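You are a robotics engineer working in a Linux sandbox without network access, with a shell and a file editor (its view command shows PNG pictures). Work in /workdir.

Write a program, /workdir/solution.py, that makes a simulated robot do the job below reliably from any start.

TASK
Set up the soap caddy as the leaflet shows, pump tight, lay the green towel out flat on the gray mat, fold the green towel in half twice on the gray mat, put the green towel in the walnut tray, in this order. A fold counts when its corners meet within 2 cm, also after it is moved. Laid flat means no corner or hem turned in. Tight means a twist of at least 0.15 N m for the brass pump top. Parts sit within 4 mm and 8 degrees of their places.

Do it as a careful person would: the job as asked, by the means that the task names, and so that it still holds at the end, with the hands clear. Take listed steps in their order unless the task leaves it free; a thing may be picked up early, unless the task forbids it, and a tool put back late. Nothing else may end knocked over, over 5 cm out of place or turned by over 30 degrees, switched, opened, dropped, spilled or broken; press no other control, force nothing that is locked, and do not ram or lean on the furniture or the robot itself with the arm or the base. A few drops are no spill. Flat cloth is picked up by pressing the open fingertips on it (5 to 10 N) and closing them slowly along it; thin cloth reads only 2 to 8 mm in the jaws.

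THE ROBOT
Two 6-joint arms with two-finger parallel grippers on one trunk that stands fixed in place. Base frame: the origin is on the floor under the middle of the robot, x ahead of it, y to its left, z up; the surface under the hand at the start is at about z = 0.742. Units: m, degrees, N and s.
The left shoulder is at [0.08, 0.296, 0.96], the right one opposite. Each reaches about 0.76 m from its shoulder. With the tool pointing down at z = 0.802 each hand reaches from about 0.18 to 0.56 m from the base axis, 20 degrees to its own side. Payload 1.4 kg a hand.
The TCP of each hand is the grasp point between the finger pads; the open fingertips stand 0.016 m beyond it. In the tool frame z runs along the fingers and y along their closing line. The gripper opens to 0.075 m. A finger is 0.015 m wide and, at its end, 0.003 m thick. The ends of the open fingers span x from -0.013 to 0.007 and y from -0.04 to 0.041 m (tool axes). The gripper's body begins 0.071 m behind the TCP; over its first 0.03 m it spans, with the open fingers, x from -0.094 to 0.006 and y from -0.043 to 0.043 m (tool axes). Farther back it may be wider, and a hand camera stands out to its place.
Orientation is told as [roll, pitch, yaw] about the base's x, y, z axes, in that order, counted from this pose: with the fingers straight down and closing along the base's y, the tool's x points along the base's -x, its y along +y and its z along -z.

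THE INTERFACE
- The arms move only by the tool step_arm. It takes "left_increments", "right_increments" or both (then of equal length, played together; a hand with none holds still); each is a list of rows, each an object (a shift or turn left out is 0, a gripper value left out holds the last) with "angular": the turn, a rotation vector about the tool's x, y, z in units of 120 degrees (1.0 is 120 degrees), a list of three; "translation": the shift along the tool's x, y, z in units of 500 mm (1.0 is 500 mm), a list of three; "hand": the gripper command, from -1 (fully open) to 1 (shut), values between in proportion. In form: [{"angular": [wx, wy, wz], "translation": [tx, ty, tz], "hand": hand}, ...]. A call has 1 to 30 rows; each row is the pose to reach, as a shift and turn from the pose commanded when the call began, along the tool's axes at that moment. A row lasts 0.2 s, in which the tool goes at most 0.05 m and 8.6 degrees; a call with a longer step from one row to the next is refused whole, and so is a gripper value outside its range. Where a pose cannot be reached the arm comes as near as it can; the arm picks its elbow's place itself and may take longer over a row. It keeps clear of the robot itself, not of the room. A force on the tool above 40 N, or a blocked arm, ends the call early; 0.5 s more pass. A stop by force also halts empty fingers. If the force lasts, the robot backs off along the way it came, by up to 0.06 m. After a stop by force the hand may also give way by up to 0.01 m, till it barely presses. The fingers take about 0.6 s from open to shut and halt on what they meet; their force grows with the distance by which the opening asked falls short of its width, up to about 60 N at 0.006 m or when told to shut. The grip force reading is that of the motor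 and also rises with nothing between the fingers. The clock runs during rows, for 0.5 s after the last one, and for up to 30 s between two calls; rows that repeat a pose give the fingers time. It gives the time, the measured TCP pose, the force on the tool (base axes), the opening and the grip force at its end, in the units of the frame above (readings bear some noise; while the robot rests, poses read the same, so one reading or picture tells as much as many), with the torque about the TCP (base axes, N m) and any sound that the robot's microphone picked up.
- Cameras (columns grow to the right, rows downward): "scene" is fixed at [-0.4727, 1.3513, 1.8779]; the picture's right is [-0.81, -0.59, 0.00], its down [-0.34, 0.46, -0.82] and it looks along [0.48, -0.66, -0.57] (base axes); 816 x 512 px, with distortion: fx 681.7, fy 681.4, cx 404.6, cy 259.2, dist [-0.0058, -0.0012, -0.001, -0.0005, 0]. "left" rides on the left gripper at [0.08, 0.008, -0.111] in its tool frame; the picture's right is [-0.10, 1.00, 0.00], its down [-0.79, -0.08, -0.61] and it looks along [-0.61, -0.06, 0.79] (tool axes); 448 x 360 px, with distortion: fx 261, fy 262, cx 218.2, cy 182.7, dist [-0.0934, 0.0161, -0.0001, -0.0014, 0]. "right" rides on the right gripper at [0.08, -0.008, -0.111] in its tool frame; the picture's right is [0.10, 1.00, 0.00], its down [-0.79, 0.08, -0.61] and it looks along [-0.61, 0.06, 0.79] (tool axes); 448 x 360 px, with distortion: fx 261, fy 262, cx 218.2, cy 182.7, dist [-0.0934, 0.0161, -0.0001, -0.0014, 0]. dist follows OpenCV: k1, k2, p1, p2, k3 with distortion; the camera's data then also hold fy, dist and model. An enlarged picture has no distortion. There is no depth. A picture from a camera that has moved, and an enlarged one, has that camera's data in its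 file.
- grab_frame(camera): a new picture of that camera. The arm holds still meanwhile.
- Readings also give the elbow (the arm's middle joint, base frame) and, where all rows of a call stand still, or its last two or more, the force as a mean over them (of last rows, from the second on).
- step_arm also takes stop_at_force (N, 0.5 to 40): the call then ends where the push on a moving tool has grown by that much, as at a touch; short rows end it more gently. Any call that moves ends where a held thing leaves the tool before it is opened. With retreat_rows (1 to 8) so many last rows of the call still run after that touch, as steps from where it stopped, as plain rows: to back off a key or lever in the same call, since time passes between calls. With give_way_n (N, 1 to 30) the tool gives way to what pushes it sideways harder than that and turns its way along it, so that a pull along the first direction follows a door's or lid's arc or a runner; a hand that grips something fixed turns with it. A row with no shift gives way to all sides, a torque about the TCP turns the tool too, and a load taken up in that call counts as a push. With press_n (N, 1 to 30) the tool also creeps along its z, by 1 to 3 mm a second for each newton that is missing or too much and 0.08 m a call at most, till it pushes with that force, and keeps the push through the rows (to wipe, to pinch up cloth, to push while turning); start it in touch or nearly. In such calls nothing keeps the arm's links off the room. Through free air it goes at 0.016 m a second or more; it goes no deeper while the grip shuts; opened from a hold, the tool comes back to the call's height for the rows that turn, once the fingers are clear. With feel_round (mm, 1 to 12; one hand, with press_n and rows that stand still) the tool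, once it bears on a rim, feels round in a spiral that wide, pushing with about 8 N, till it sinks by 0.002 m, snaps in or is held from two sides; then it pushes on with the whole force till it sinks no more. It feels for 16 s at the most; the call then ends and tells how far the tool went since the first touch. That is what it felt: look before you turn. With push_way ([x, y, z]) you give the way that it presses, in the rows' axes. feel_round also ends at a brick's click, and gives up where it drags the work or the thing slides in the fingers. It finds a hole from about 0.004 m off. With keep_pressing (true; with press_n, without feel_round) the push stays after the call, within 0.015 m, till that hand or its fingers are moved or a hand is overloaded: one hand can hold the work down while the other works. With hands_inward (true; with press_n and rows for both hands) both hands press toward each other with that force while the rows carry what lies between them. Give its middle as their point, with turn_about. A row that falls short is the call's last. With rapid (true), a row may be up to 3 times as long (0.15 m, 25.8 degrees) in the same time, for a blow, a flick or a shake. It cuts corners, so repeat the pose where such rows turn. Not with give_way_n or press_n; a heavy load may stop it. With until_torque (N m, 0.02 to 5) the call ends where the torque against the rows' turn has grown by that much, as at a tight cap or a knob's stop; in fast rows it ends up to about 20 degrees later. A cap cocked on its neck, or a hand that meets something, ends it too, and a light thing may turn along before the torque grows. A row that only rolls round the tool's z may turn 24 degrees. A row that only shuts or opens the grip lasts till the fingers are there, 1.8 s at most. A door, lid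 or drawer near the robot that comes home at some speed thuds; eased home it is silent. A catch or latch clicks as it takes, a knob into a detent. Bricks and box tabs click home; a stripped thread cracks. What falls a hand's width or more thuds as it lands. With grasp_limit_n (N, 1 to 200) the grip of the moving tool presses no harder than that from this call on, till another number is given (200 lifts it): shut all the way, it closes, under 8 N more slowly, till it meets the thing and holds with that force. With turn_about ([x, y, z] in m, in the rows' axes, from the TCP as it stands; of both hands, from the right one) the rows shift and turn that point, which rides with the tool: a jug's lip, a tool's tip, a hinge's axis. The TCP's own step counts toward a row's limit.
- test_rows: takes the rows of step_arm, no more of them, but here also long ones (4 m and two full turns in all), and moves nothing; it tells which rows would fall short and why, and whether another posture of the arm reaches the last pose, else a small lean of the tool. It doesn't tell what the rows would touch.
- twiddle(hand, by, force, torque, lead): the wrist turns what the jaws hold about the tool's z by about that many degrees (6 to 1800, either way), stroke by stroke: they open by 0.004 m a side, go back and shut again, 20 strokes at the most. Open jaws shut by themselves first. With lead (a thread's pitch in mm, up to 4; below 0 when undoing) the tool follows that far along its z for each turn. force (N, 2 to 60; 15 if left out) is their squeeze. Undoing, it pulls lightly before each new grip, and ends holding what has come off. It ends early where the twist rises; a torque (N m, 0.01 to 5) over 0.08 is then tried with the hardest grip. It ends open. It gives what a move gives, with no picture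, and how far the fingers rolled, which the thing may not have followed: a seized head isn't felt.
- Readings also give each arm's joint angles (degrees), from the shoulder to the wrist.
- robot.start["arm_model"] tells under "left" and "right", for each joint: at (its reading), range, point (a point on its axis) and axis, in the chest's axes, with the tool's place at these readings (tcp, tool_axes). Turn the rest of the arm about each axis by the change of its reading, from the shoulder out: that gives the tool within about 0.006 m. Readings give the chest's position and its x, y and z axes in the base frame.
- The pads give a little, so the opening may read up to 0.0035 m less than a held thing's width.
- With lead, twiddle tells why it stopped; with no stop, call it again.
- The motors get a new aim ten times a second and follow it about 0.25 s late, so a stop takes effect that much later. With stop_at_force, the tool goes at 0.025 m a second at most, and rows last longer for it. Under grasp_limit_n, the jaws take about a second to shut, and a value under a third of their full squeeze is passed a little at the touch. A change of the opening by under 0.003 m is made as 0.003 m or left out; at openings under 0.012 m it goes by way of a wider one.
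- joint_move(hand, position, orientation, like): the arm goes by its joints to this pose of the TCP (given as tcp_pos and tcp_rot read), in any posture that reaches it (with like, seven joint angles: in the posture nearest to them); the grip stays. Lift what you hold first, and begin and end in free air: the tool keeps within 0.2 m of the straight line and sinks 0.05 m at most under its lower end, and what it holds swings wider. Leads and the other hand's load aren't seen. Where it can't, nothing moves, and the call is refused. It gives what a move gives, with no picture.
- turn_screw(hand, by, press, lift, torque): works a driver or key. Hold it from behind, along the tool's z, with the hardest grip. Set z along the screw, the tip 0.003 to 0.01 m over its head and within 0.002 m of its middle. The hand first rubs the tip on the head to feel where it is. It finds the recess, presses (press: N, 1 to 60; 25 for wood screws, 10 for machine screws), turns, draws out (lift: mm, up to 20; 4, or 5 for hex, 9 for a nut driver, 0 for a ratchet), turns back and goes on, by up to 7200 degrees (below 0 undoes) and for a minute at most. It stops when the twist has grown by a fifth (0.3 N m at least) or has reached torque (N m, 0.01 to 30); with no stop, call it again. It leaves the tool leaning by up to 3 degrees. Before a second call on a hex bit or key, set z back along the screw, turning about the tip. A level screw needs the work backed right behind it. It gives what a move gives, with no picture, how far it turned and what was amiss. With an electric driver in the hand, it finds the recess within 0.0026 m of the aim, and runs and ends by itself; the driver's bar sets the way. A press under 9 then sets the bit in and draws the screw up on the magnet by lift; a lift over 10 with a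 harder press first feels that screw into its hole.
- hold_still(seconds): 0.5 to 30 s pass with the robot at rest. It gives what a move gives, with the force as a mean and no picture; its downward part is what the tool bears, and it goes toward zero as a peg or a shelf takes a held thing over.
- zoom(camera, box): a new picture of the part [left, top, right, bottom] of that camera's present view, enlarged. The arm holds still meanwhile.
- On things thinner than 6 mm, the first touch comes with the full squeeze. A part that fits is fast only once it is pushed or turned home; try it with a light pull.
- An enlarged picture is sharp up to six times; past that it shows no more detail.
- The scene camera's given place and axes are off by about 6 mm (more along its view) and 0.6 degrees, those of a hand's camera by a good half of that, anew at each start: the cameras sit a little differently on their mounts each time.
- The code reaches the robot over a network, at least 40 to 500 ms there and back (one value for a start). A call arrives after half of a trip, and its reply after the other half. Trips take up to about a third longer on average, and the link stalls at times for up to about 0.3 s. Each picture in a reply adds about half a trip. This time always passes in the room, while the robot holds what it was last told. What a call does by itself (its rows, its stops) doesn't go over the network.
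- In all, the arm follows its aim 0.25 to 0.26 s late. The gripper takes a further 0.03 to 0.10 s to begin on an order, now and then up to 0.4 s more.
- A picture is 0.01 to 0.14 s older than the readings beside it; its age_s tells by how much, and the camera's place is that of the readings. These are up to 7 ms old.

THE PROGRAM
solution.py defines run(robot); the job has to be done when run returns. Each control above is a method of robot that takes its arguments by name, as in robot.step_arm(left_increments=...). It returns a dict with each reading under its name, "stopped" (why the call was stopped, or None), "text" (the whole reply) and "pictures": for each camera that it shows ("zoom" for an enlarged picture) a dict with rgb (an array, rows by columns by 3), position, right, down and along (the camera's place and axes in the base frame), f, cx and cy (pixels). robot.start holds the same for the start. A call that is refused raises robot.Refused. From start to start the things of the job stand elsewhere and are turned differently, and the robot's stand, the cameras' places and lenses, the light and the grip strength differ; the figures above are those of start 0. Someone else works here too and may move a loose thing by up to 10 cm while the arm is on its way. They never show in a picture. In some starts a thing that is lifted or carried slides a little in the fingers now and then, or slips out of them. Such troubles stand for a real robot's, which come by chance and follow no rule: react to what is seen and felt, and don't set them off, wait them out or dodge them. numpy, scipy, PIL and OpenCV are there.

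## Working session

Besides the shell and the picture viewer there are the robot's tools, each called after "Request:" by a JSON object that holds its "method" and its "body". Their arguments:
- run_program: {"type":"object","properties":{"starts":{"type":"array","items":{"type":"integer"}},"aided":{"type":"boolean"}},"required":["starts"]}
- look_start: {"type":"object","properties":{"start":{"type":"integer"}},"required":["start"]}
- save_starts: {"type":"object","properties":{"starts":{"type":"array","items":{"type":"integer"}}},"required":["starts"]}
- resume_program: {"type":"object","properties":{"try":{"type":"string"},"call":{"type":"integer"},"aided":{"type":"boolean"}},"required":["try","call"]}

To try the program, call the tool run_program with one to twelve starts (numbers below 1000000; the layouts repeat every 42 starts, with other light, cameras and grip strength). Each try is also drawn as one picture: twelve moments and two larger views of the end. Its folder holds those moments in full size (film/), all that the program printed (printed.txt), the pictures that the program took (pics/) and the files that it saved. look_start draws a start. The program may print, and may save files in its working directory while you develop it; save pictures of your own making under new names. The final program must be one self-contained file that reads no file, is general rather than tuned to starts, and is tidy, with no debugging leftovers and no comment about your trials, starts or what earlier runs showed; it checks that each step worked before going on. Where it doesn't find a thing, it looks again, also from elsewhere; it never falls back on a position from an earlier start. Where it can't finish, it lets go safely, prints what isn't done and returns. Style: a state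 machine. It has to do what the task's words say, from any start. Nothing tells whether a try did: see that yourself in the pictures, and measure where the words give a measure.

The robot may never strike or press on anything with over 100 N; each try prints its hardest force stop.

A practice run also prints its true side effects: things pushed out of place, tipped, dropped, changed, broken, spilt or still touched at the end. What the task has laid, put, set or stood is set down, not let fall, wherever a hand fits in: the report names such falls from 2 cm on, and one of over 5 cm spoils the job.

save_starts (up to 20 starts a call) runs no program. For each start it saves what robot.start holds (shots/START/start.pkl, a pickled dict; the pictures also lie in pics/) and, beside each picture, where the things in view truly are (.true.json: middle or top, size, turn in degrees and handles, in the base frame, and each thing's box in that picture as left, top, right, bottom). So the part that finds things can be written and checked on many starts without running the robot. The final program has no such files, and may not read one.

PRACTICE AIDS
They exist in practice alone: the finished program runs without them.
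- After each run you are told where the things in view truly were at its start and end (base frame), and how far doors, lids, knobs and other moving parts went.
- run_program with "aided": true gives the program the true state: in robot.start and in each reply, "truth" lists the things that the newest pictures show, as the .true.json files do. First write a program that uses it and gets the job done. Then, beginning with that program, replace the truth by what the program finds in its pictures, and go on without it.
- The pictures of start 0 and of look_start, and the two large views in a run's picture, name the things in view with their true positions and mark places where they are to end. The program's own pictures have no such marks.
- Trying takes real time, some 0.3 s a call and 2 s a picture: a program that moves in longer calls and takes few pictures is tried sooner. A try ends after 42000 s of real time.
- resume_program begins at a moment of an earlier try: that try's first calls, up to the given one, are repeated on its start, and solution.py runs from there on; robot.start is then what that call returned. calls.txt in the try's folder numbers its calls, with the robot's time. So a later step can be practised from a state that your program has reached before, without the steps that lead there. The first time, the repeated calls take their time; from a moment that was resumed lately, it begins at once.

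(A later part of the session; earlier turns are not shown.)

```bash
cd /workdir/dev; cat src/10_geometry.py src/20_things.py src/30_vision.py
```

```text
"""Sets up the soap caddy, then spreads the towel, folds it twice and lays it in the tray.

The job is a state machine (class Job, at the end). Above it stand its means: the arms'
kinematics, models of the things, edge fitting in the hand cameras' pictures (which also
calibrates the arms), motion with collision checks, and the handling of parts and of cloth.
Lengths are in m, angles in radians; poses are 4 x 4 matrices in the base frame.
"""
import copy
import itertools
from collections import Counter
from types import SimpleNamespace

import cv2
import numpy as np
from scipy.sparse.csgraph import dijkstra
from scipy.spatial.distance import cdist
from scipy.spatial.transform import Rotation

DEG = np.pi / 180
TABLE = 0.740
MAT_TOP = 0.742
OPEN = 0.075
FINGERTIP = 0.016
UP = np.array([0.0, 0.0, 1.0])


class Setback(Exception):
    """A step did not work out and may be tried again."""


# ---------------------------------------------------------------- poses

def turn(axis, angle):
    """Turn about the x, y or z axis; an array of angles gives an array of poses."""
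    i, j = {'x': (1, 2), 'y': (2, 0), 'z': (0, 1)}[axis]
    out = np.zeros(np.shape(angle) + (4, 4)) + np.eye(4)
    out[..., i, i] = out[..., j, j] = np.cos(angle)
    out[..., j, i] = np.sin(angle)
    out[..., i, j] = -np.sin(angle)
    return out


def shift(offset):
    out = np.zeros(np.shape(offset)[:-1] + (4, 4)) + np.eye(4)
    out[..., :3, 3] = offset
    return out


def spin(vector):
    out = np.eye(4)
    out[:3, :3] = Rotation.from_rotvec(vector).as_matrix()
    return out


def raised(pose, height):
    return shift(np.multiply.outer(height, UP)) @ pose


def inverse(pose):
    return np.linalg.inv(pose)


def apply(pose, points):
    """Points (n x 3) carried by one pose or by each of an array of poses."""
    points = np.asarray(points, float)
    if points.ndim == 1:
        return pose[..., :3, :3] @ points + pose[..., :3, 3]
    return points @ np.swapaxes(pose[..., :3, :3], -1, -2) + pose[..., None, :3, 3]


def norm(vectors):
    return np.linalg.norm(vectors, axis=-1)


def unit(vectors):
    return vectors / np.maximum(norm(vectors), 1e-12)[..., None]


def bearing(vector):
    return np.arctan2(vector[..., 1], vector[..., 0])


def heading(angle):
    return np.stack([np.cos(angle), np.sin(angle), np.zeros(np.shape(angle))], -1)


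def wrap(angle, period=2 * np.pi):
    return (angle + period / 2) % period - period / 2


def between(first, second):
    """Shift and rotation vector, in base axes, from one pose to another."""
    return second[:3, 3] - first[:3, 3], Rotation.from_matrix(second[:3, :3] @ first[:3, :3].T).as_rotvec()


def nudged(pose, offset, vector):
    """The pose shifted, and turned about its own origin, in base axes."""
    return shift(pose[:3, 3] + offset) @ spin(vector) @ shift(-pose[:3, 3]) @ pose


def line(first, second, step=0.015, twist=6 * DEG):
    """Evenly spaced poses after the first one up to the second."""
    offset, vector = between(first, second)
    count = max(1, int(np.ceil(max(norm(offset) / step, norm(vector) / twist))))
    return np.array([nudged(first, offset * k / count, vector * k / count) for k in range(1, count + 1)])


def hand_pose(position, yaw=0.0, tilt=0.0, lean=0.0):
    """Fingers down, camera facing yaw; tilt swings the fingers that way, lean swings them sideways."""
    return shift(position) @ turn('z', yaw) @ turn('y', np.pi - np.asarray(tilt)) @ turn('x', lean)


def grid(*axes):
    """All combinations of the given values, as one flat array for each axis."""
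    return [axis.ravel() for axis in np.meshgrid(*axes, indexing='ij')]


# ---------------------------------------------------------------- kinematics

ARM_BASE = {'left': np.array([0.06, 0.3, 0.96]), 'right': np.array([0.06, -0.3, 0.96])}
LINKS = [('z', (0, 0, 0)), ('y', (0.02, 0, 0)), ('y', (0, 0, 0.264)), ('y', (-0.06, 0, 0.245)),
         ('x', (0, 0, 0.074)), ('z', (0, 0, 0))]
WRIST_TO_TCP = np.array([0.044, 0.0, 0.1663])
JOINT_LOW = np.array([-140, -60, 32, -87, -87, -117]) * DEG
JOINT_HIGH = np.array([140, 115, 150, 87, 87, 117]) * DEG
JOINT_RESERVE = np.array([5, 2, 9, 1.5, 1.5, 1.5]) * DEG
LINK_MASSES = [(1, 1.4, (0, 0, 0.13)), (2, 1.0, (-0.03, 0, 0.12)), (3, 0.5, (0, 0, 0.04)),
               (4, 0.4, (0, 0, 0)), (5, 0.7, (0.005, 0, 0.07))]


def link_frames(side, joints):
    frame, frames = shift(ARM_BASE[side]), []
    for k, (axis, offset) in enumerate(LINKS):
        frame = frame @ shift(offset) @ turn(axis, joints[..., k])
        frames.append(frame)
    return frames


def tool_pose(frames):
    return frames[-1] @ shift(WRIST_TO_TCP)


def forward(side, joints):
    return tool_pose(link_frames(side, joints))


def joint_axes(frames):
    """A point on each joint's axis, and its direction."""
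    points = np.stack([frame[..., :3, 3] for frame in frames], -2)
    axes = np.stack([frame[..., :3, 'xyz'.index(link[0])] for frame, link in zip(frames, LINKS)], -2)
    return points, axes


def backward(side, pose):
    """Joint angles for a pose or an array of poses; out of reach, the elbow is past its limit."""
    wrist = apply(pose, -WRIST_TO_TCP) - ARM_BASE[side]
    swing = bearing(wrist)
    rest = turn('z', -swing) @ pose
    pitch = np.arctan2(rest[..., 0, 2], rest[..., 2, 2]) % (2 * np.pi)
    out = norm(wrist[..., :2]) - 0.02 - 0.074 * np.sin(pitch)
    high = wrist[..., 2] - 0.074 * np.cos(pitch)
    upper, lower = 0.264, np.hypot(0.06, 0.245)
    bend = np.arccos(np.clip((out ** 2 + high ** 2 - upper ** 2 - lower ** 2) / (2 * upper * lower), -1, 1))
    shoulder = np.arctan2(out, high) - np.arctan2(lower * np.sin(bend), upper + lower * np.cos(bend))
    elbow = bend + np.arctan2(0.06, 0.245)
    return np.stack([swing, shoulder, elbow, pitch - shoulder - elbow,
                     -np.arcsin(np.clip(rest[..., 1, 2], -1, 1)),
                     np.arctan2(rest[..., 1, 0], rest[..., 1, 1])], -1)


def leeway(joints, reserve=0.0):
    """How far the joints are from their nearest limit."""
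    return (np.minimum(joints - JOINT_LOW, JOINT_HIGH - joints) + reserve).min(-1)


def jacobian(frames):
    """How the tool shifts and turns with each joint."""
    points, axes = joint_axes(frames)
    levers = apply(frames[-1], WRIST_TO_TCP)[..., None, :] - points
    return np.swapaxes(np.concatenate([np.cross(axes, levers), axes], -1), -1, -2)


def gravity_load(frames):
    """Torque of the arm's own weight on joints 2 to 5, in units of its usual size."""
    points, axes = joint_axes(frames)
    torque, sinking = np.zeros(points.shape[:-1]), 9.81 * np.cross(axes, UP)
    for link, mass, centre in LINK_MASSES:
        lever = apply(frames[link], centre)[..., None, :] - points
        torque[..., :link + 1] += mass * (lever * sinking).sum(-1)[..., :link + 1]
    return torque[..., 1:5] / [6, 3, 0.5, 0.3]


class Rig:
    """How an arm and its camera truly stand, as against the motors' readings.

    The arm's own values are 6 joint offsets, 4 sags under load, 3 backlashes, 6 errors in the pose of
    its base and 3 in the place of its tool. They are followed by 6 errors of the camera's mount.
    """
    SPREAD = np.repeat([0.01, 0.05, 0.006, 0.002, 0.015, 0.012, 0.004, 0.003, 0.006], [3, 3, 4, 3, 3, 3, 3, 3, 3])
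    OWN, MOST_TURN = 22, 0.15

    def __init__(self, side, stated_mount):
        self.side = side
        self.stated_mount = stated_mount
        self.values = np.zeros(len(self.SPREAD))

    def basis(self, joints, play):
        """How each of the arm's own values shows in the joint angles."""
        frames = link_frames(self.side, joints)
        out = np.zeros(np.shape(joints) + (self.OWN,))
        out[..., :6] = out[..., 13:19] = np.eye(6)
        out[..., range(1, 5), range(6, 10)] = gravity_load(frames)
        out[..., (0, 4, 5), range(10, 13)] = (play + 0 * joints)[..., (0, 4, 5)]
        lever = apply(frames[-1], WRIST_TO_TCP) - ARM_BASE[self.side]
        out[..., :3, 16:19], out[..., :3, 19:] = np.cross(lever[..., None, :], np.eye(3)), frames[-1][..., :3, :3]
        moves = jacobian(frames)
        back = np.swapaxes(moves, -1, -2)
        turns = np.linalg.inv(back @ moves + 1e-4 * np.eye(6)) @ back @ out[..., 13:]
        excess = np.abs(turns @ self.values[13:self.OWN]).max(-1) / self.MOST_TURN
        out[..., 13:] = turns / np.maximum(excess, 1)[..., None, None]
        return out

    def error(self, joints, play=0.0):
        """True joint angles less the read ones; play tells which way each joint last went."""
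        return self.basis(joints, play) @ self.values[:self.OWN]

    def firmness(self):
        """Inverse covariance of the values: each is small, and so is their effect on the TCP's usual place."""
        joints = backward(self.side, hand_pose(ARM_BASE[self.side] + [0.33, 0, -0.12]))
        effect = np.pad(jacobian(link_frames(self.side, joints))[:3] @ self.basis(joints, 0), ((0, 0), (0, 6)))
        return np.diag(self.SPREAD ** -2) + effect.T @ effect / 0.005 ** 2

    def mount(self):
        return self.stated_mount @ shift(self.values[-6:-3]) @ spin(self.values[-3:])


# ---------------------------------------------------------------- shapes

def ball(radius):
    lattice = np.array([p for p in itertools.product((-1, 0, 1), repeat=3) if any(p)], float)
    return unit(lattice) * radius


def block(size, rounding, foot=0.0):
    """Corner points of a box with rounded edges that stands on the height foot."""
    half = np.array(size) / 2 - rounding
    corners = np.array(list(itertools.product((-1, 1), repeat=3)))
    points = [corner * half + p for corner in corners for p in ball(rounding) if (p * corner >= 0).all()]
    return np.array(points) + [0, 0, foot + size[2] / 2]


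def drum(radius, foot, top, bevel=0.0005):
    around = heading(np.arange(32) * np.pi / 16)
    levels = [(radius - bevel, foot), (radius, foot + bevel), (radius, top - bevel), (radius - bevel, top)]
    return np.vstack([around * r + UP * z for r, z in levels])


def rod(start, end, radius):
    return np.vstack([ball(radius) + start, ball(radius) + end])


def round_rim(centre, diameter, count=28):
    """Points and outward directions along the edge of a round hollow."""
    outward = heading(np.arange(count) * 2 * np.pi / count)
    return np.hstack([centre + outward * diameter / 2, outward])


def square_rim(centre, size, count=10):
    along = np.linspace(-0.85, 0.85, count)[:, None]
    half = np.array([size[0], size[1], 0]) / 2
    sides = [(heading(a), heading(a + np.pi / 2)) for a in np.arange(4) * np.pi / 2]
    return np.vstack([np.hstack([centre + (out + along * side) * half, out + 0 * along]) for out, side in sides])


class Solid:
    """A box, or an upright cylinder, for collision and line-of-sight checks."""

    def __init__(self, pose, size, is_round=False):
        self.pose, self.half, self.is_round = pose, np.array(size) / 2, is_round

    def placed(self, pose):
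        return Solid(pose @ self.pose, self.half * 2, self.is_round)

    def bounds(self):
        extent = np.abs(self.pose[:3, :3]) @ self.half
        return self.pose[:3, 3] - extent, self.pose[:3, 3] + extent

    def skin(self):
        """A few points all over its surface."""
        points = np.stack(grid(*[(-1.0, 0.0, 1.0)] * 3), -1)
        if self.is_round:
            points[:, :2] = unit(points[:, :2])
        return apply(self.pose, points * self.half)

    def distance(self, points):
        local = apply(inverse(self.pose), points)
        if self.is_round:
            beyond = np.stack([norm(local[..., :2]), np.abs(local[..., 2])], -1) - self.half[1:]
        else:
            beyond = np.abs(local) - self.half
        return norm(np.maximum(beyond, 0)) + np.minimum(beyond.max(-1), 0)

    def hides(self, eye, points, margin=0.001):
        back = inverse(self.pose)
        start = apply(back, eye)
        way = apply(back, points) - start + 1e-12
        first, second = (-self.half - margin - start) / way, (self.half + margin - start) / way
        enter, leave = np.minimum(first, second).max(-1), np.maximum(first, second).min(-1)
        return (enter < leave) & (leave > 0) & (enter < 1 - 0.004 / norm(way))


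class Balls:
    """A cluster of balls as an obstacle."""

    def __init__(self, centres, radii):
        self.centres, self.radii = centres, radii

    def bounds(self):
        return self.centres.min(0) - self.radii.max(), self.centres.max(0) + self.radii.max()

    def distance(self, points):
        return (cdist(points.reshape(-1, 3), self.centres) - self.radii).min(-1).reshape(points.shape[:-1])


def gap(centres, radii, obstacles, enough=0.032):
    """Least distance, up to enough, from each set of balls (... x n x 3) to the obstacles."""
    least = np.full(centres.shape[:-1], enough)
    radii = np.broadcast_to(radii, least.shape)
    least, radii, points = least.ravel(), radii.ravel(), centres.reshape(-1, 3)
    low, high = points.T - radii - enough, points.T + radii + enough
    for obstacle in obstacles:
        first, last = obstacle.bounds()
        near = np.nonzero((low[2] < last[2]) & (high[2] > first[2]))[0]
        for k in (0, 1):
            near = near[(low[k, near] < last[k]) & (high[k, near] > first[k])]
        if len(near):
            least[near] = np.minimum(least[near], obstacle.distance(points[near]) - radii[near])
    return least.reshape(centres.shape[:-1]).min(-1)


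def box_solid(size, foot=0.0, x=0.0):
    return Solid(shift([x, 0, foot + size[2] / 2]), size)


def walls(size, thickness):
    spans = [size[:2], size[1::-1]] * 2
    return [box_solid((thickness, length, size[2]), x=(apart - thickness) / 2).placed(turn('z', k * np.pi / 2))
            for k, (apart, length) in enumerate(spans)]


def drum_solid(radius, foot, top):
    return Solid(shift([0, 0, (foot + top) / 2]), (2 * radius, 2 * radius, top - foot), True)


class Thing:
    """A rigid thing: convex pieces and rims for the cameras, solids for the hands, and its pose.

    The colour is told against the table's wood (log red/green, log green/blue, log brightness),
    as lower and upper bounds. A part that is seated has a base, with which it moves.
    """

    def __init__(self, name, colour, pieces, solids, rims=()):
        self.name, self.colour, self.pieces, self.own_solids = name, np.array(colour), pieces, solids
        self.rims = np.vstack(rims) if len(rims) else np.zeros((0, 6))
        self.points = np.vstack(pieces)
        self.middle = (self.points.min(0) + self.points.max(0)) / 2
        self.pose = None
        self.base, self.pose_on_base = None, None

    def centre(self):
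        return apply(self.pose, self.middle)

    def foot(self):
        return apply(self.pose, self.points)[:, 2].min()

    def solids(self, pose=None):
        pose = self.pose if pose is None else pose
        return [] if pose is None else [solid.placed(pose) for solid in self.own_solids]

    def resting(self, attitude, floor=TABLE):
        """The pose in which it lies on the floor in that attitude, its middle over the origin."""
< truncated lines 382-666 >
...es[seen], outwards[seen], numbers[seen] < 0
        pixels = self.project(places)
        steps = np.arange(-reach - 1, reach + 1.01, 0.25)
        track = pixels[:, None] + outwards[:, None] * steps[:, None]
        sideways = outwards[:, None, ::-1] * [1, -1]
        profile = sum(sample(self.rgb, track + sideways * k) for k in (-1.5, 0, 1.5)) / 3
        change = ((profile[:, 8:] - profile[:, :-8]) / (profile.mean(1, keepdims=True) + 15)) @ OPPONENT.T
        strength = np.where(is_rim[:, None], change[..., 2], norm(change))
        peaks = (strength >= np.roll(strength, 1, 1)) & (strength >= np.roll(strength, -1, 1))
        peaks[:, [0, -1]] = False
        weighed = strength * peaks * np.exp(-0.5 * (steps[4:-4] / reach) ** 2)
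        found = pixels + outwards * steps[4:-4][weighed.argmax(1)][:, None]
        good = (weighed.max(1) > 0.045) & (sample(self.free, found) > 0.99)
        return apply(inverse(thing.pose), places[good]), found[good], outwards[good], len(places)

    def match(self, thing, pose, offsets, solids):
        """Sum of the evidence along the outline for each offset of the pose, and the points counted."""
        places, outwards, numbers = self.outline(thing, pose, 6)
        seen = self.in_sight(places, solids)
        outwards, numbers = outwards[seen], numbers[seen]
        pixels = self.project(places[seen] + offsets[:, None])
        free = sample(self.free, pixels) > 0.9
        doubled = np.stack([outwards[:, 0] ** 2 - outwards[:, 1] ** 2, 2 * outwards.prod(-1)], -1)
        edge = (sample(self.edge_field(), pixels) * doubled).sum(-1)
        like = self.likeness(thing.colour)
        step = sample(like, pixels - 2.5 * outwards) - sample(like, pixels + 2.5 * outwards)
        plain = (numbers < 0) | (numbers == 5)
        return (np.where(plain, edge, (edge + step) / 2) * free).sum(-1), free.sum(-1)


def stated_camera(picture):
    pose = shift(picture['position'])
    pose[:3, :3] = Rotation.from_matrix(np.stack([picture[k] for k in ('right', 'down', 'along')], -1)).as_matrix()
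    return pose


def others(things, *but):
    """The solids of all things that are known, but for the given ones."""
    return [solid for thing in things if thing not in but for solid in thing.solids()]


def evidence(views, thing, pose, solids, offsets=np.zeros((1, 3))):
    """How well the pictures bear out the thing at each offset of the pose: about 0 to 1."""
    sums, counts = zip(*(view.match(thing, pose, offsets, solids) for view in views))
    return sum(sums) / (sum(counts) + 15)


def best_pose(views, thing, poses, solids, span, step, plane=np.eye(3)[:2]):
    """The best of these poses, each tried at offsets up to span in a plane, and its evidence."""
    ticks = np.arange(-round(span / step), round(span / step) + 1) * step
    offsets = np.stack(grid(ticks, ticks), -1) @ plane
    scores = np.array([evidence(views, thing, pose, solids, offsets) for pose in poses])
    which, where = np.unravel_index(scores.argmax(), scores.shape)
    return shift(offsets[where]) @ poses[which], scores.max()


def ranked(tries):
    return sorted(tries, key=lambda pair: -pair[1])


class Chart:
    """A grid on a level plane, onto which pictures are laid."""

    def __init__(self, low, high, height, cell):
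        self.low, self.height, self.cell = np.array(low, float), height, cell
        x, y = np.meshgrid(np.arange(low[0], high[0], cell), np.arange(low[1], high[1], cell))
        self.points = np.stack([x, y, np.full(x.shape, height)], -1)

    def place(self, cells):
        cells = np.asarray(cells, float)
        return np.concatenate([self.low + cells * self.cell, np.full(cells.shape[:-1] + (1,), self.height)], -1)

    def cells(self, places):
        return (places[..., :2] - self.low) / self.cell

    def votes(self, views, colour, solids=()):
        """For each cell, how many pictures show the colour there, and how many show the cell at all."""
        total, count = np.zeros((2,) + self.points.shape[:2], np.float32)
        for view in views:
            seen = view.shows(self.points, solids)
            total += sample(view.likeness(colour), view.project(self.points)) * seen
            count += seen
        return total, count

    def patches(self, views, colour, width, number, solids=()):
        """The likeliest middles of a patch of this colour and width."""
        total, count = self.votes(views, colour, solids)
        share = total / (count + 0.5)
        score = blur(share, 0.3 * width / self.cell) - 0.7 * blur(share, 0.8 * width / self.cell)
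        found = []
        for _ in range(number):
            _, top, _, cell = cv2.minMaxLoc(score)
            if top > 0.03:
                found.append(self.place(cell))
            cv2.circle(score, cell, int(0.8 * width / self.cell), -1.0, -1)
        return found


# ---------------------------------------------------------------- fitting

def firmness(spread, axes=np.eye(3)):
    """Inverse covariance of a pose from its spread along and about these axes."""
    frame = np.kron(np.eye(2), axes)
    return frame @ np.diag(1 / np.square(spread)) @ frame.T


UNSURE = firmness([0.1, 0.1, 0.0001, 0.001, 0.001, 0.5])
ON_TABLE = firmness([0.02, 0.02, 0.0001, 0.001, 0.001, 0.3])
STEADY = firmness([0.002, 0.002, 0.0001, 0.001, 0.001, 0.03])
ROLLING = firmness([0.01, 0.01, 0.0005, 0.05, 0.05, 0.1])
ANY_WAY = firmness([0.01, 0.01, 0.01, 0.2, 0.2, 0.1])
FINGER_APEX = np.array([0.0055, 0.0018, 0.0155])


def usual_freedom(thing):
    """How firmly a thing at rest keeps its pose in a fit."""
    if thing.name == 'candle' and abs(thing.pose[2, 2]) > 0.9:
        return firmness([0.02, 0.02, 0.0001, 0.001, 0.001, 0.001])
    return ROLLING if thing.name == 'pump' else ON_TABLE


def fingertip_marks(views):
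    """Where one hand's open fingertips show in whole views, as (tool point, pixel) pairs."""
    first = views[0]
    steady = np.percentile([view.rgb.mean(-1) for view in views], 75, axis=0).astype(np.float32)
    marks = []
    for way in (-1, 1):
        tip = (FINGER_APEX + [0, first.opening / 2, 0]) * [1, way, 1]
        window = first.project(apply(first.tool, tip)) + np.stack(np.meshgrid(*[np.arange(-16, 16, 0.125)] * 2), -1)
        patch = sample(steady, window)
        dark = patch < (np.median(patch[:40]) + np.percentile(patch[-40:], 12)) / 2
        _, labels, stats, _ = cv2.connectedComponentsWithStats(dark.astype(np.uint8))
        if len(stats) > 1:
            finger = labels == 1 + stats[1:, cv2.CC_STAT_AREA].argmax()
            row = finger.any(1).argmax()
            if row > 8:
                marks.append((tip, window[row, int(np.nonzero(finger[row:row + 16])[1].mean())]))
    return marks


class Fit:
    """Least squares that brings the things' edges onto those in the pictures.

    It varies the poses of the loose things (a dict of their firmness), each picture's own small
    joint errors unless the cameras count as known, and the calibration of the given rigs.
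    """

    def __init__(self, views, loose, fixed, scenery, rigs=(), known_cameras=False):
        self.views, self.loose, self.scenery = views, loose, scenery
        self.things = list(loose) + list(fixed)
        self.rigs, self.slack_views = list(rigs), [] if known_cameras else views
        self.first_pose = {thing: thing.pose for thing in loose}
        self.columns, self.size = {}, 0
        for owner in [*self.rigs, *self.slack_views, *loose]:
            count = len(Rig.SPREAD) if owner in self.rigs else 6
            self.columns[owner] = np.arange(self.size, self.size + count)
            self.size += count
        self.tips = []
        for rig in self.rigs:
            whole = [view for view in views if view.rig is rig and view.focal < 300]
            self.tips += [(whole[0], *mark) for mark in fingertip_marks(whole)]

    def run(self, reaches=(5, 3, 2)):
        for reach in reaches:
            marks = [(view, thing, *view.edge_marks(thing, reach, others(self.scenery, thing))[:3])
                     for view in self.views for thing in self.things]
            self.solve([mark for mark in marks if len(mark[2]) > 5], max(0.6, reach / 4))

    def solve(self, marks, tolerance, rounds=3):
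        for _ in range(rounds):
            self.matrix, self.slope = np.zeros((self.size, self.size)), np.zeros(self.size)
            self.add_priors()
            for view, thing, points, pixels, outwards in marks:
                self.add_marks(view, thing, apply(thing.pose, points), pixels, outwards, tolerance)
            for view, tip, pixel in self.tips:
                self.add_marks(view, None, apply(view.tool, [tip, tip]), np.array([pixel, pixel]), np.eye(2), 20)
            self.take_step(-np.linalg.solve(self.matrix, self.slope))

    def add(self, columns, matrix, slope):
        self.matrix[np.ix_(columns, columns)] += matrix
        self.slope[columns] += slope

    def add_priors(self):
        for rig in self.rigs:
            self.add(self.columns[rig], rig.firmness(), rig.firmness() @ rig.values)
        for view in self.slack_views:
            self.add(self.columns[view], np.diag(View.SLACK ** -2), view.slack / View.SLACK ** 2)
        for thing, firm in self.loose.items():
            self.add(self.columns[thing], firm, firm @ np.concatenate(between(self.first_pose[thing], thing.pose)))

    def add_marks(self, view, thing, places, pixels, outwards, tolerance):
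        """Adds edge marks of a thing or, without one, marks of the hand's own fingers."""
        local = view.local(places)
        miss = ((view.project(places) - pixels) * outwards).sum(-1)
        pull = np.hstack([outwards, -(outwards * local[:, :2]).sum(-1, keepdims=True) / local[:, 2:]])
        pull *= view.focal / local[:, 2:]
        world_pull = pull @ view.camera[:3, :3].T
        by_joint = -np.einsum('njk,nk->nj', np.cross(view.axes, places[:, None] - view.pivots), world_pull)
        by_joint *= thing is not None
        blocks = {view: by_joint, view.rig: np.hstack([by_joint @ view.basis, -pull, -np.cross(local, pull)])}
        if thing in self.loose:
            blocks[thing] = np.hstack([world_pull, np.cross(places - thing.pose[:3, 3], world_pull)])
        owners = [owner for owner in blocks if owner in self.columns]
        if owners:
            slopes = np.hstack([blocks[owner] for owner in owners])
            weight = (1 if thing else 6) / (1 + (miss / tolerance) ** 2)
            self.add(np.concatenate([self.columns[owner] for owner in owners]),
                     slopes.T * weight @ slopes, slopes.T * weight @ miss)

    def take_step(self, step):
        for rig in self.rigs:
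            rig.values = rig.values + step[self.columns[rig]]
        for view in self.slack_views:
            view.slack = view.slack + step[self.columns[view]]
            view.update()
        for thing in self.loose:
            thing.pose = nudged(thing.pose, *step[self.columns[thing]].reshape(2, 3))


def scan(views, thing, middles, yaws, solids):
    """The best pose of a large thing that stands within 0.08 of any of the middles, and its evidence."""
    rough = [view.coarse() for view in views]
    poses = raised(turn('z', yaws), TABLE)
    tries = [best_pose(rough, thing, shift(middle * [1, 1, 0]) @ poses, solids, 0.08, 0.01) for middle in middles]
    finer = turn('z', np.arange(-2, 3) * 2 * DEG)
    tries = [best_pose(views, thing, pose @ finer, solids, 0.009, 0.003) for pose, _ in ranked(tries)[:3]]
    return ranked(tries + [(None, 0.0)])[0]


def calibrate(rig, views, anchors, loose):
    """First calibration of an arm, from the things that show in its still unsure pictures.

    The anchors are sought in each picture by itself; those among them that are loose may move too.
    """
    marks = []
    for view, thing in itertools.product(views, anchors):
        yaws = bearing(thing.pose[:3, 0]) + np.arange(-12, 13, 6) * DEG
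        pose, score = scan([view], thing, [thing.centre()], yaws, ROBOT_BODY)
        if score > 0.35:
            places, outwards, _ = view.outline(thing, pose, 20)
            seen = view.shows(places)
            marks.append((view, thing, apply(inverse(pose), places[seen]), view.project(places[seen]), outwards[seen]))
    if len(marks) < 4:
        raise Setback(f'the {rig.side} camera found too little to calibrate on')
    fit = Fit(views, {thing: UNSURE for thing in loose}, [t for t in anchors if t not in loose], anchors, [rig])
    for tolerance in (20, 5, 2):
        fit.solve(marks, tolerance)
    for view in views:
        view.free = view.beside_gripper()
    fit.run((6, 4, 2))


def attitudes(thing, tumbled):
    """The ways in which a thing may rest, each with the turns about the upright that tell it apart."""
    flat, quarter = np.eye(4), np.pi / 2
    if thing.name == 'pump':
        return [(turn('y', 101 * DEG) @ turn('z', roll * DEG), np.arange(0, 360, 12)) for roll in (79, 281)]
    half_turn = np.arange(0, 180, 9)
    usual = {'bottle': half_turn[:10], 'stand': half_turn[:10], 'candle': [0],
             'caddy': np.arange(0, 360, 6)}.get(thing.name, half_turn)
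    fallen = {'bottle': [turn('y', quarter)], 'candle': [turn('y', quarter)],
              'soap': [turn('y', quarter)], 'dish': [turn('y', quarter), turn('y', np.pi)]}
    return [(flat, usual)] + [(attitude, half_turn) for attitude in fallen.get(thing.name, []) if tumbled]


def seek(views, thing, scenery, area, floor=TABLE, tumbled=False):
    """Looks for a thing that rests on a floor between two corners; gives its pose and the evidence."""
    solids = others(scenery, thing)
    size = np.ptp(thing.points, axis=0)
    heights = {'pump': [0.015], 'bottle': [0.07] + [0.04] * tumbled}.get(thing.name, [0.9 * size[2]])
    width = 0.03 if thing.name == 'pump' else size[:2].mean()
    spots = [spot for height in heights
             for spot in Chart(*area, floor + height, 0.004).patches(views, thing.colour, width, 3, solids)]
    best, model = (None, 0.0), copy.copy(thing)
    for spot in spots:
        near = sorted((v for v in views if v.shows(spot[None], solids)[0]), key=lambda v: norm(v.eye - spot) / v.focal)
        for attitude, yaws in attitudes(thing, tumbled) if near else ():
            rest = thing.resting(attitude, floor)
            if thing.name == 'pump':
                rest = shift(-apply(rest, UP * 0.015) * [1, 1, 0]) @ rest
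            poses = shift(spot * [1, 1, 0]) @ turn('z', np.array(yaws) * DEG) @ rest
            model.pose, score = best_pose(near[:4], thing, poses, solids, max(0.015, width / 6), 0.003)
            if score > max(0.15, 0.7 * best[1]):
                fit = Fit(near, {model: ON_TABLE}, (), [t for t in scenery if t is not thing], known_cameras=True)
                fit.run((8, 4, 2) if width > 0.1 else (4, 2))
                best = ranked([best, (model.pose, evidence(near, thing, model.pose, solids)[0])])[0]
        if best[1] > 0.6:
            break
    return best
```

```bash
cd /workdir/dev; sed -n 140,246p src/20_things.py; sed -n 1,185p src/30_vision.py
```

```text
    def solids(self, pose=None):
        pose = self.pose if pose is None else pose
        return [] if pose is None else [solid.placed(pose) for solid in self.own_solids]

    def resting(self, attitude, floor=TABLE):
        """The pose in which it lies on the floor in that attitude, its middle over the origin."""
        middle = apply(attitude, self.middle)
        return shift([-middle[0], -middle[1], floor - apply(attitude, self.points)[:, 2].min()]) @ attitude


# ---------------------------------------------------------------- the things of the job

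BLUE = [(-0.9, -0.9, -1.4), (-0.19, -0.31, 0.1)]
RED = [(0.3, -0.1, -1.2), (0.9, 0.45, 0.2)]
CREAM = [(-0.12, -0.02, -0.55), (-0.022, 0.14, 0.6)]
BRASS = [(0.03, 0.23, -1.3), (0.3, 1.2, 0.3)]
BEECH = [(0.05, 0.05, -0.9), (0.17, 0.25, 0.3)]
WHITE = [(-0.18, -0.34, -0.15), (-0.04, -0.15, 0.8)]
GRAY = [(-0.2, -0.38, -0.6), (-0.06, -0.18, 0.05)]
WALNUT = [(0.06, -0.25, -1.9), (0.4, 0.1, -0.55)]
GREEN = [(-0.6, -0.27, -1.6), (-0.175, 0.15, 0.3)]

MAT_SIZE = (0.31, 0.41)
TRAY_SIZE = (0.18, 0.23, 0.022)
CADDY_HEIGHT = 0.022
BOTTLE_POCKET = np.array([0.0335, 0.034, CADDY_HEIGHT])
CANDLE_POCKET = np.array([0.0335, -0.0375, CADDY_HEIGHT])
DISH_POCKET = np.array([-0.032, 0.0, CADDY_HEIGHT])
BOTTLE_SHOULDER = 0.076
BOTTLE_HEIGHT = 0.090
THREAD_START = 0.086
THREAD_END = 0.079
THREAD_PITCH = 0.003
STAND_HEIGHT = 0.040
TUBE_LENGTH = 0.0365
LEAFLET_LEAN = 27 * DEG


def make_things():
    board = turn('y', LEAFLET_LEAN)
    things = [
        Thing('mat', GRAY, [block(MAT_SIZE + (0.002,), 0.0001)], []),
        Thing('caddy', WHITE, [block((0.136, 0.136, CADDY_HEIGHT), 0.002)],
              [box_solid((0.136, 0.136, CADDY_HEIGHT))],
              [square_rim(BOTTLE_POCKET, (0.051, 0.051)), round_rim(CANDLE_POCKET, 0.043),
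               square_rim(DISH_POCKET, (0.0573, 0.0773))]),
        Thing('bottle', BLUE,
              [block((0.05, 0.05, BOTTLE_SHOULDER), 0.002), drum(0.010, BOTTLE_SHOULDER, BOTTLE_HEIGHT)],
              [box_solid((0.05, 0.05, BOTTLE_SHOULDER)), drum_solid(0.010, BOTTLE_SHOULDER, BOTTLE_HEIGHT)],
              [round_rim(UP * BOTTLE_HEIGHT, 0.012, 16)]),
        Thing('candle', RED, [drum(0.021, 0, 0.05, 0.002)], [drum_solid(0.021, 0, 0.05)]),
        Thing('dish', BLUE, [block((0.056, 0.076, 0.018), 0.002)], [box_solid((0.056, 0.076, 0.018))],
              [square_rim(UP * 0.018, (0.043, 0.063))]),
        Thing('soap', CREAM, [block((0.04, 0.06, 0.022), 0.004)], [box_solid((0.04, 0.06, 0.022))]),
        Thing('stand', BEECH, [block((0.056, 0.056, STAND_HEIGHT), 0.002)],
              [box_solid((0.056, 0.056, STAND_HEIGHT))]),
        Thing('pump', BRASS,
              [drum(0.015, 0, 0.019), drum(0.0043, 0.019, 0.0345), drum(0.0093, 0.0345, 0.0453, 0.001),
               rod((0, 0, 0.0407), (0.03, 0, 0.0398), 0.0028), rod((0.03, 0, 0.0398), (0.032, 0, 0.0355), 0.0022),
               rod((0, 0, 0), (0, 0, 0.0026 - TUBE_LENGTH), 0.0026)],
              [drum_solid(0.015, 0, 0.019), drum_solid(0.009, 0.019, 0.045),
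               box_solid((0.034, 0.006, 0.011), 0.033, 0.017), drum_solid(0.0025, -TUBE_LENGTH, 0)]),
        Thing('tray', WALNUT, [block(TRAY_SIZE, 0.004)], walls(TRAY_SIZE, 0.006)),
        Thing('leaflet', WHITE, [apply(board, block((0.004, 0.42, 0.297), 0.0005))],
              [Solid(board @ shift([0.08, 0, 0.15]), (0.166, 0.422, 0.3))]),
    ]
    return {thing.name: thing for thing in things}


# ---------------------------------------------------------------- the robot's own shape

FINGER_OUTLINE = [(0.006, -0.065), (0.006, FINGERTIP), (-0.008, FINGERTIP), (-0.049, -0.028),
                  (-0.075, -0.043), (-0.096, -0.048), (-0.096, -0.065)]


def finger_thickness(z):
    return np.interp(z, (-0.065, -0.055, -0.035, -0.01, FINGERTIP), (0.024, 0.024, 0.015, 0.008, 0.003))


def finger_skin():
    """Points on both faces of a finger whose pad lies at y = 0."""
    corners = np.array(FINGER_OUTLINE)
    flat = [a + (b - a) * t for a, b in zip(corners, corners[1:])
            for t in np.linspace(0, 1, int(norm(b - a) / 0.007) + 1, endpoint=False)]
    flat += [(x, z) for z in (0.003, -0.009, -0.021, -0.036, -0.055) for x in np.arange(-0.005, z - 0.016, -0.013)]
    x, z = np.array(flat).T
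    return np.vstack([np.stack([x, 0 * x, z], -1), np.stack([x, finger_thickness(z), z], -1)])


FINGER_SKIN = finger_skin()
HAND_BALLS = np.array(
    [(x, y, -0.08, 0.014) for x in (-0.084, -0.064, -0.044, -0.024, -0.005) for y in (-0.032, -0.011, 0.011, 0.032)]
    + [(-0.044, 0, z, 0.032) for z in (-0.11, -0.135, -0.16, -0.185)] + [(-0.08, 0, -0.105, 0.02)]
    + [(x, 0, -0.122, 0.012) for x in (0.0, 0.02, 0.04, 0.06)] + [(0.086, 0, -0.12, 0.023)])
ARM_BALLS = {1: [(0, 0, z, 0.045) for z in (0.07, 0.14, 0.2)],
             2: [(0, 0, 0, 0.055)] + [(-0.06, 0, z, 0.042) for z in (0.04, 0.09, 0.14, 0.19, 0.245)],
             3: [(0, 0, 0.035, 0.036), (-0.07, 0, 0.068, 0.046)]}
ROBOT_BODY = [Solid(shift([0.037, 0, 0.824]), (0.256, 0.91, 0.058)), Solid(shift([0, 0, 1.3]), (0.1, 0.1, 0.9), True),
              Solid(shift([0.06, 0.3, 0.92]), (0.12, 0.12, 0.16), True),
              Solid(shift([0.06, -0.3, 0.92]), (0.12, 0.12, 0.16), True)]


def finger_points(opening):
    one = FINGER_SKIN + [0, opening / 2, 0]
    return np.vstack([one, one * [1, -1, 1]])


# ---------------------------------------------------------------- pictures

WHOLE_VIEW = [0, 0, 448, 360]
OPPONENT = np.array([[3.0, -3.0, 0.0], [0.0, 2.0, -2.0], [1 / 3, 1 / 3, 1 / 3]], np.float32)
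HUE = np.array([[1.0, -1.0, 0.0], [0.0, 1.0, -1.0], [1 / 3, 1 / 3, 1 / 3]], np.float32)


def blur(image, sigma):
    return cv2.GaussianBlur(image, (0, 0), sigma)


def sample(image, pixels):
    """The image's values at these pixels (... x 2), interpolated; zero outside of it."""
    flat = np.clip(pixels.reshape(-1, 2), -1e4, 1e4).astype(np.float32)
    padded = np.zeros((len(flat) // 1024 + 1, 1024, 2), np.float32)
    padded.reshape(-1, 2)[:len(flat)] = flat
    values = cv2.remap(image, padded, None, cv2.INTER_LINEAR)
    return values.reshape((-1,) + image.shape[2:])[:len(flat)].reshape(pixels.shape[:-1] + image.shape[2:])


def disc(radius):
    return cv2.getStructuringElement(cv2.MORPH_ELLIPSE, (2 * radius + 1, 2 * radius + 1))


class View:
    """One picture of a hand's camera, with the best knowledge of where it was taken from."""
    SLACK = np.array([0.003, 0.002, 0.002, 0.003, 0.003, 0.003])

    def __init__(self, picture, arm, usual_wood=None):
        rig = arm.rig
        self.rig, self.opening = rig, arm.width
        self.rgb = blur(np.asarray(picture['rgb'], np.float32), 0.7)
        self.focal, self.middle = picture['f'], np.array([picture['cx'], picture['cy']]) - 0.5
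        self.joints = backward(rig.side, stated_camera(picture) @ inverse(rig.stated_mount))
        self.play, self.slack = arm.play, arm.slack
        self.update()
        self.free = self.beside_gripper()
        self.hue = np.log(blur(self.rgb, 0.8) + 4) @ HUE.T
        self.wood = self.table_colour(usual_wood)
        self.cache = {}

    def update(self):
        self.basis = self.rig.basis(self.joints, self.play)
        frames = link_frames(self.rig.side, self.joints + self.basis @ self.rig.values[:Rig.OWN] + self.slack)
        self.pivots, self.axes = joint_axes(frames)
        self.tool = tool_pose(frames)
        self.camera = self.tool @ self.rig.mount()
        self.eye = self.camera[:3, 3]

    def coarse(self):
        """The same view in a third of its size."""
        small = copy.copy(self)
        small.rgb, small.hue, small.free = (blur(image, 1.0)[::3, ::3] for image in (self.rgb, self.hue, self.free))
        small.focal, small.middle, small.cache = self.focal / 3, self.middle / 3, {}
        return small

    def local(self, points):
        return (points - self.eye) @ self.camera[:3, :3]

    def project(self, points):
        local = self.local(points)
        return self.middle + self.focal * local[..., :2] / np.maximum(local[..., 2:], 1e-4)

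    def rays(self, pixels):
        flat = (np.asarray(pixels, float) - self.middle) / self.focal
        return unit(flat @ self.camera[:3, :2].T + self.camera[:3, 2])

    def on_level(self, pixels, height):
        rays = self.rays(pixels)
        return self.eye + rays * ((height - self.eye[2]) / np.minimum(rays[..., 2:], -1e-6))

    def beside_gripper(self):
        """1 where the picture shows the room, 0 at its border and where it shows the hand itself."""
        free = np.zeros(self.rgb.shape[:2], np.uint8)
        free[1:-1, 1:-1] = 1
        palm = block((0.1, 0.1 + self.opening / 3, 0.03), 0.001, -0.094) - [0.044, 0, 0]
        fingers = finger_points(self.opening).reshape(2, -1, 3)
        hulls = [palm] + [f[f[:, 0] > -0.05] for f in fingers] + [f[f[:, 2] < -0.027] for f in fingers]
        for points in hulls:
            pixels = np.round(self.project(apply(self.tool, points))).astype(np.int32)
            cv2.fillConvexPoly(free, cv2.convexHull(pixels), 0)
        margin = 0.011 if self.rig.values.any() else 0.04
        return cv2.erode(free, disc(int(self.focal * margin) + 1)).astype(np.float32)

    def blank(self, balls):
        """Leaves out the part of the picture that these balls cover."""
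        for centre, radius, depth in zip(balls.centres, balls.radii, self.local(balls.centres)[:, 2]):
            if depth > 0.5 * norm(centre - self.eye):
                size = self.focal * (radius + 0.008) * norm(centre - self.eye) / depth ** 2
                cv2.circle(self.free, np.round(self.project(centre)).astype(int).tolist(), int(size), 0, -1)

    def table_colour(self, usual):
        """Colour of the table's wood in this picture; the usual one where little of it shows."""
        rows, columns = np.mgrid[0:self.rgb.shape[0]:4, 0:self.rgb.shape[1]:4]
        spots = self.on_level(np.stack([columns, rows], -1), TABLE)
        hue = self.hue[rows, columns]
        wood = (self.free[rows, columns] > 0) & (spots[..., 0] > 0.3) & (spots[..., 0] < 0.85)
        wood &= (np.abs(spots[..., 1]) < 0.7) & (hue[..., 1] > 0.21) & (hue[..., 1] < 0.48)
        wood &= (hue[..., 0] > 0.05) & (hue[..., 0] < 0.26) & (hue[..., 2] > 4.35)
        if wood.sum() > 400:
            return np.median(hue[wood], 0)
        return np.array([0.16, 0.33, 4.9], np.float32) if usual is None else usual

    def likeness(self, colour):
        """From 0 to 1 for each pixel: whether its colour lies within these bounds."""
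        key = np.asarray(colour).tobytes()
        if key not in self.cache:
            hue = self.hue - self.wood
            inside = np.minimum(hue - colour[0], colour[1] - hue) / [0.02, 0.04, 0.15]
            self.cache[key] = np.clip(inside.min(-1) + 0.5, 0, 1).astype(np.float32)
        return self.cache[key]

    def edge_field(self):
        """Strength and direction of the picture's edges, as a vector of the doubled angle."""
        if 'edges' not in self.cache:
            tones = np.log(blur(self.rgb, 1.4) + 15) @ OPPONENT.T
            across, down = cv2.Sobel(tones, cv2.CV_32F, 1, 0), cv2.Sobel(tones, cv2.CV_32F, 0, 1)
            xx, yy, xy = (across ** 2).sum(-1), (down ** 2).sum(-1), (across * down).sum(-1)
            self.cache['edges'] = np.stack([xx - yy, 2 * xy], -1) / (xx + yy + 0.04)[..., None]
        return self.cache['edges']

    def in_sight(self, points, solids):
        seen = np.ones(points.shape[:-1], bool)
        for solid in solids:
            seen &= ~solid.hides(self.eye, points)
        return seen

    def shows(self, points, solids=()):
        return (sample(self.free, self.project(points)) > 0.99) & self.in_sight(points, solids)

    def share_of(self, thing, solids):
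        """How much of the thing's outline this view shows."""
        seen = self.shows(self.outline(thing, thing.pose)[0], solids)
        return seen.sum() / (len(seen) + 1)

    def outline(self, thing, pose, spacing=5):
        """Points on the thing's outline and rims: places, outward directions in the picture, pieces.

        Rim points have the piece number -1.
        """
        places, outwards, numbers, hulls = [np.zeros((0, 3))], [np.zeros((0, 2))], [np.zeros(0, int)], []
        for number, piece in enumerate(thing.pieces):
            world = apply(pose, piece)
            world = world[self.local(world)[:, 2] > 0.01]
            if len(world) < len(piece):
                continue
            pixels = self.project(world)
            ring = cv2.convexHull(pixels.astype(np.float32), returnPoints=False)[:, 0]
            following = np.roll(ring, -1)
            sides = pixels[following] - pixels[ring]
            normals = unit(sides[:, ::-1] * [1, -1])
            run = np.concatenate([[0], np.cumsum(norm(sides))])
            count = int(np.clip(run[-1] / spacing, 6, 90))
            stations = (np.arange(count) + 0.5) * run[-1] / count
            side = np.searchsorted(run, stations) - 1
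            part = (stations - run[side]) / np.diff(run)[side]
            near, far = self.local(world[ring[side]])[:, 2], self.local(world[following[side]])[:, 2]
            part = (part * near / (part * near + (1 - part) * far))[:, None]
            places.append(world[ring[side]] * (1 - part) + world[following[side]] * part)
            outwards.append(normals[side])
            numbers.append(np.full(count, number))
            hulls.append((number, normals, (normals * pixels[ring]).sum(-1)))
        places, outwards, numbers = np.vstack(places), np.vstack(outwards), np.concatenate(numbers)
        keep = np.ones(len(places), bool)
        for number, normals, levels in hulls if len(hulls) > 1 else ():
            keep &= (numbers == number) | ((self.project(places) @ normals.T - levels).max(-1) > 1.5)
        places, outwards, numbers = places[keep], outwards[keep], numbers[keep]
        rim = apply(pose, thing.rims[:, :3])
        if len(rim) and unit(self.eye - rim[0]) @ pose[:3, 2] > 0.25:
            out = thing.rims[:, 3:] @ pose[:3, :3].T * 1e-4
            normals = unit((self.project(rim + np.cross(out, pose[:3, 2])) - self.project(rim))[:, ::-1] * [1, -1])
            normals *= np.sign(((self.project(rim + out) - self.project(rim)) * normals).sum(-1))[:, None]
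            places, outwards = np.vstack([places, rim]), np.vstack([outwards, normals])
            numbers = np.concatenate([numbers, np.full(len(rim), -1)])
        return places, outwards, numbers

    def edge_marks(self, thing, reach, solids):
        """Finds the picture's edges within reach (pixels) of the thing's expected ones.

        Gives the thing's own points, the pixels found, their directions, and how many were sought.
        """
        places, outwards, numbers = self.outline(thing, thing.pose)
        seen = self.shows(places, solids)
        places, outwards, is_rim = places[seen], outwards[seen], numbers[seen] < 0
        pixels = self.project(places)
```

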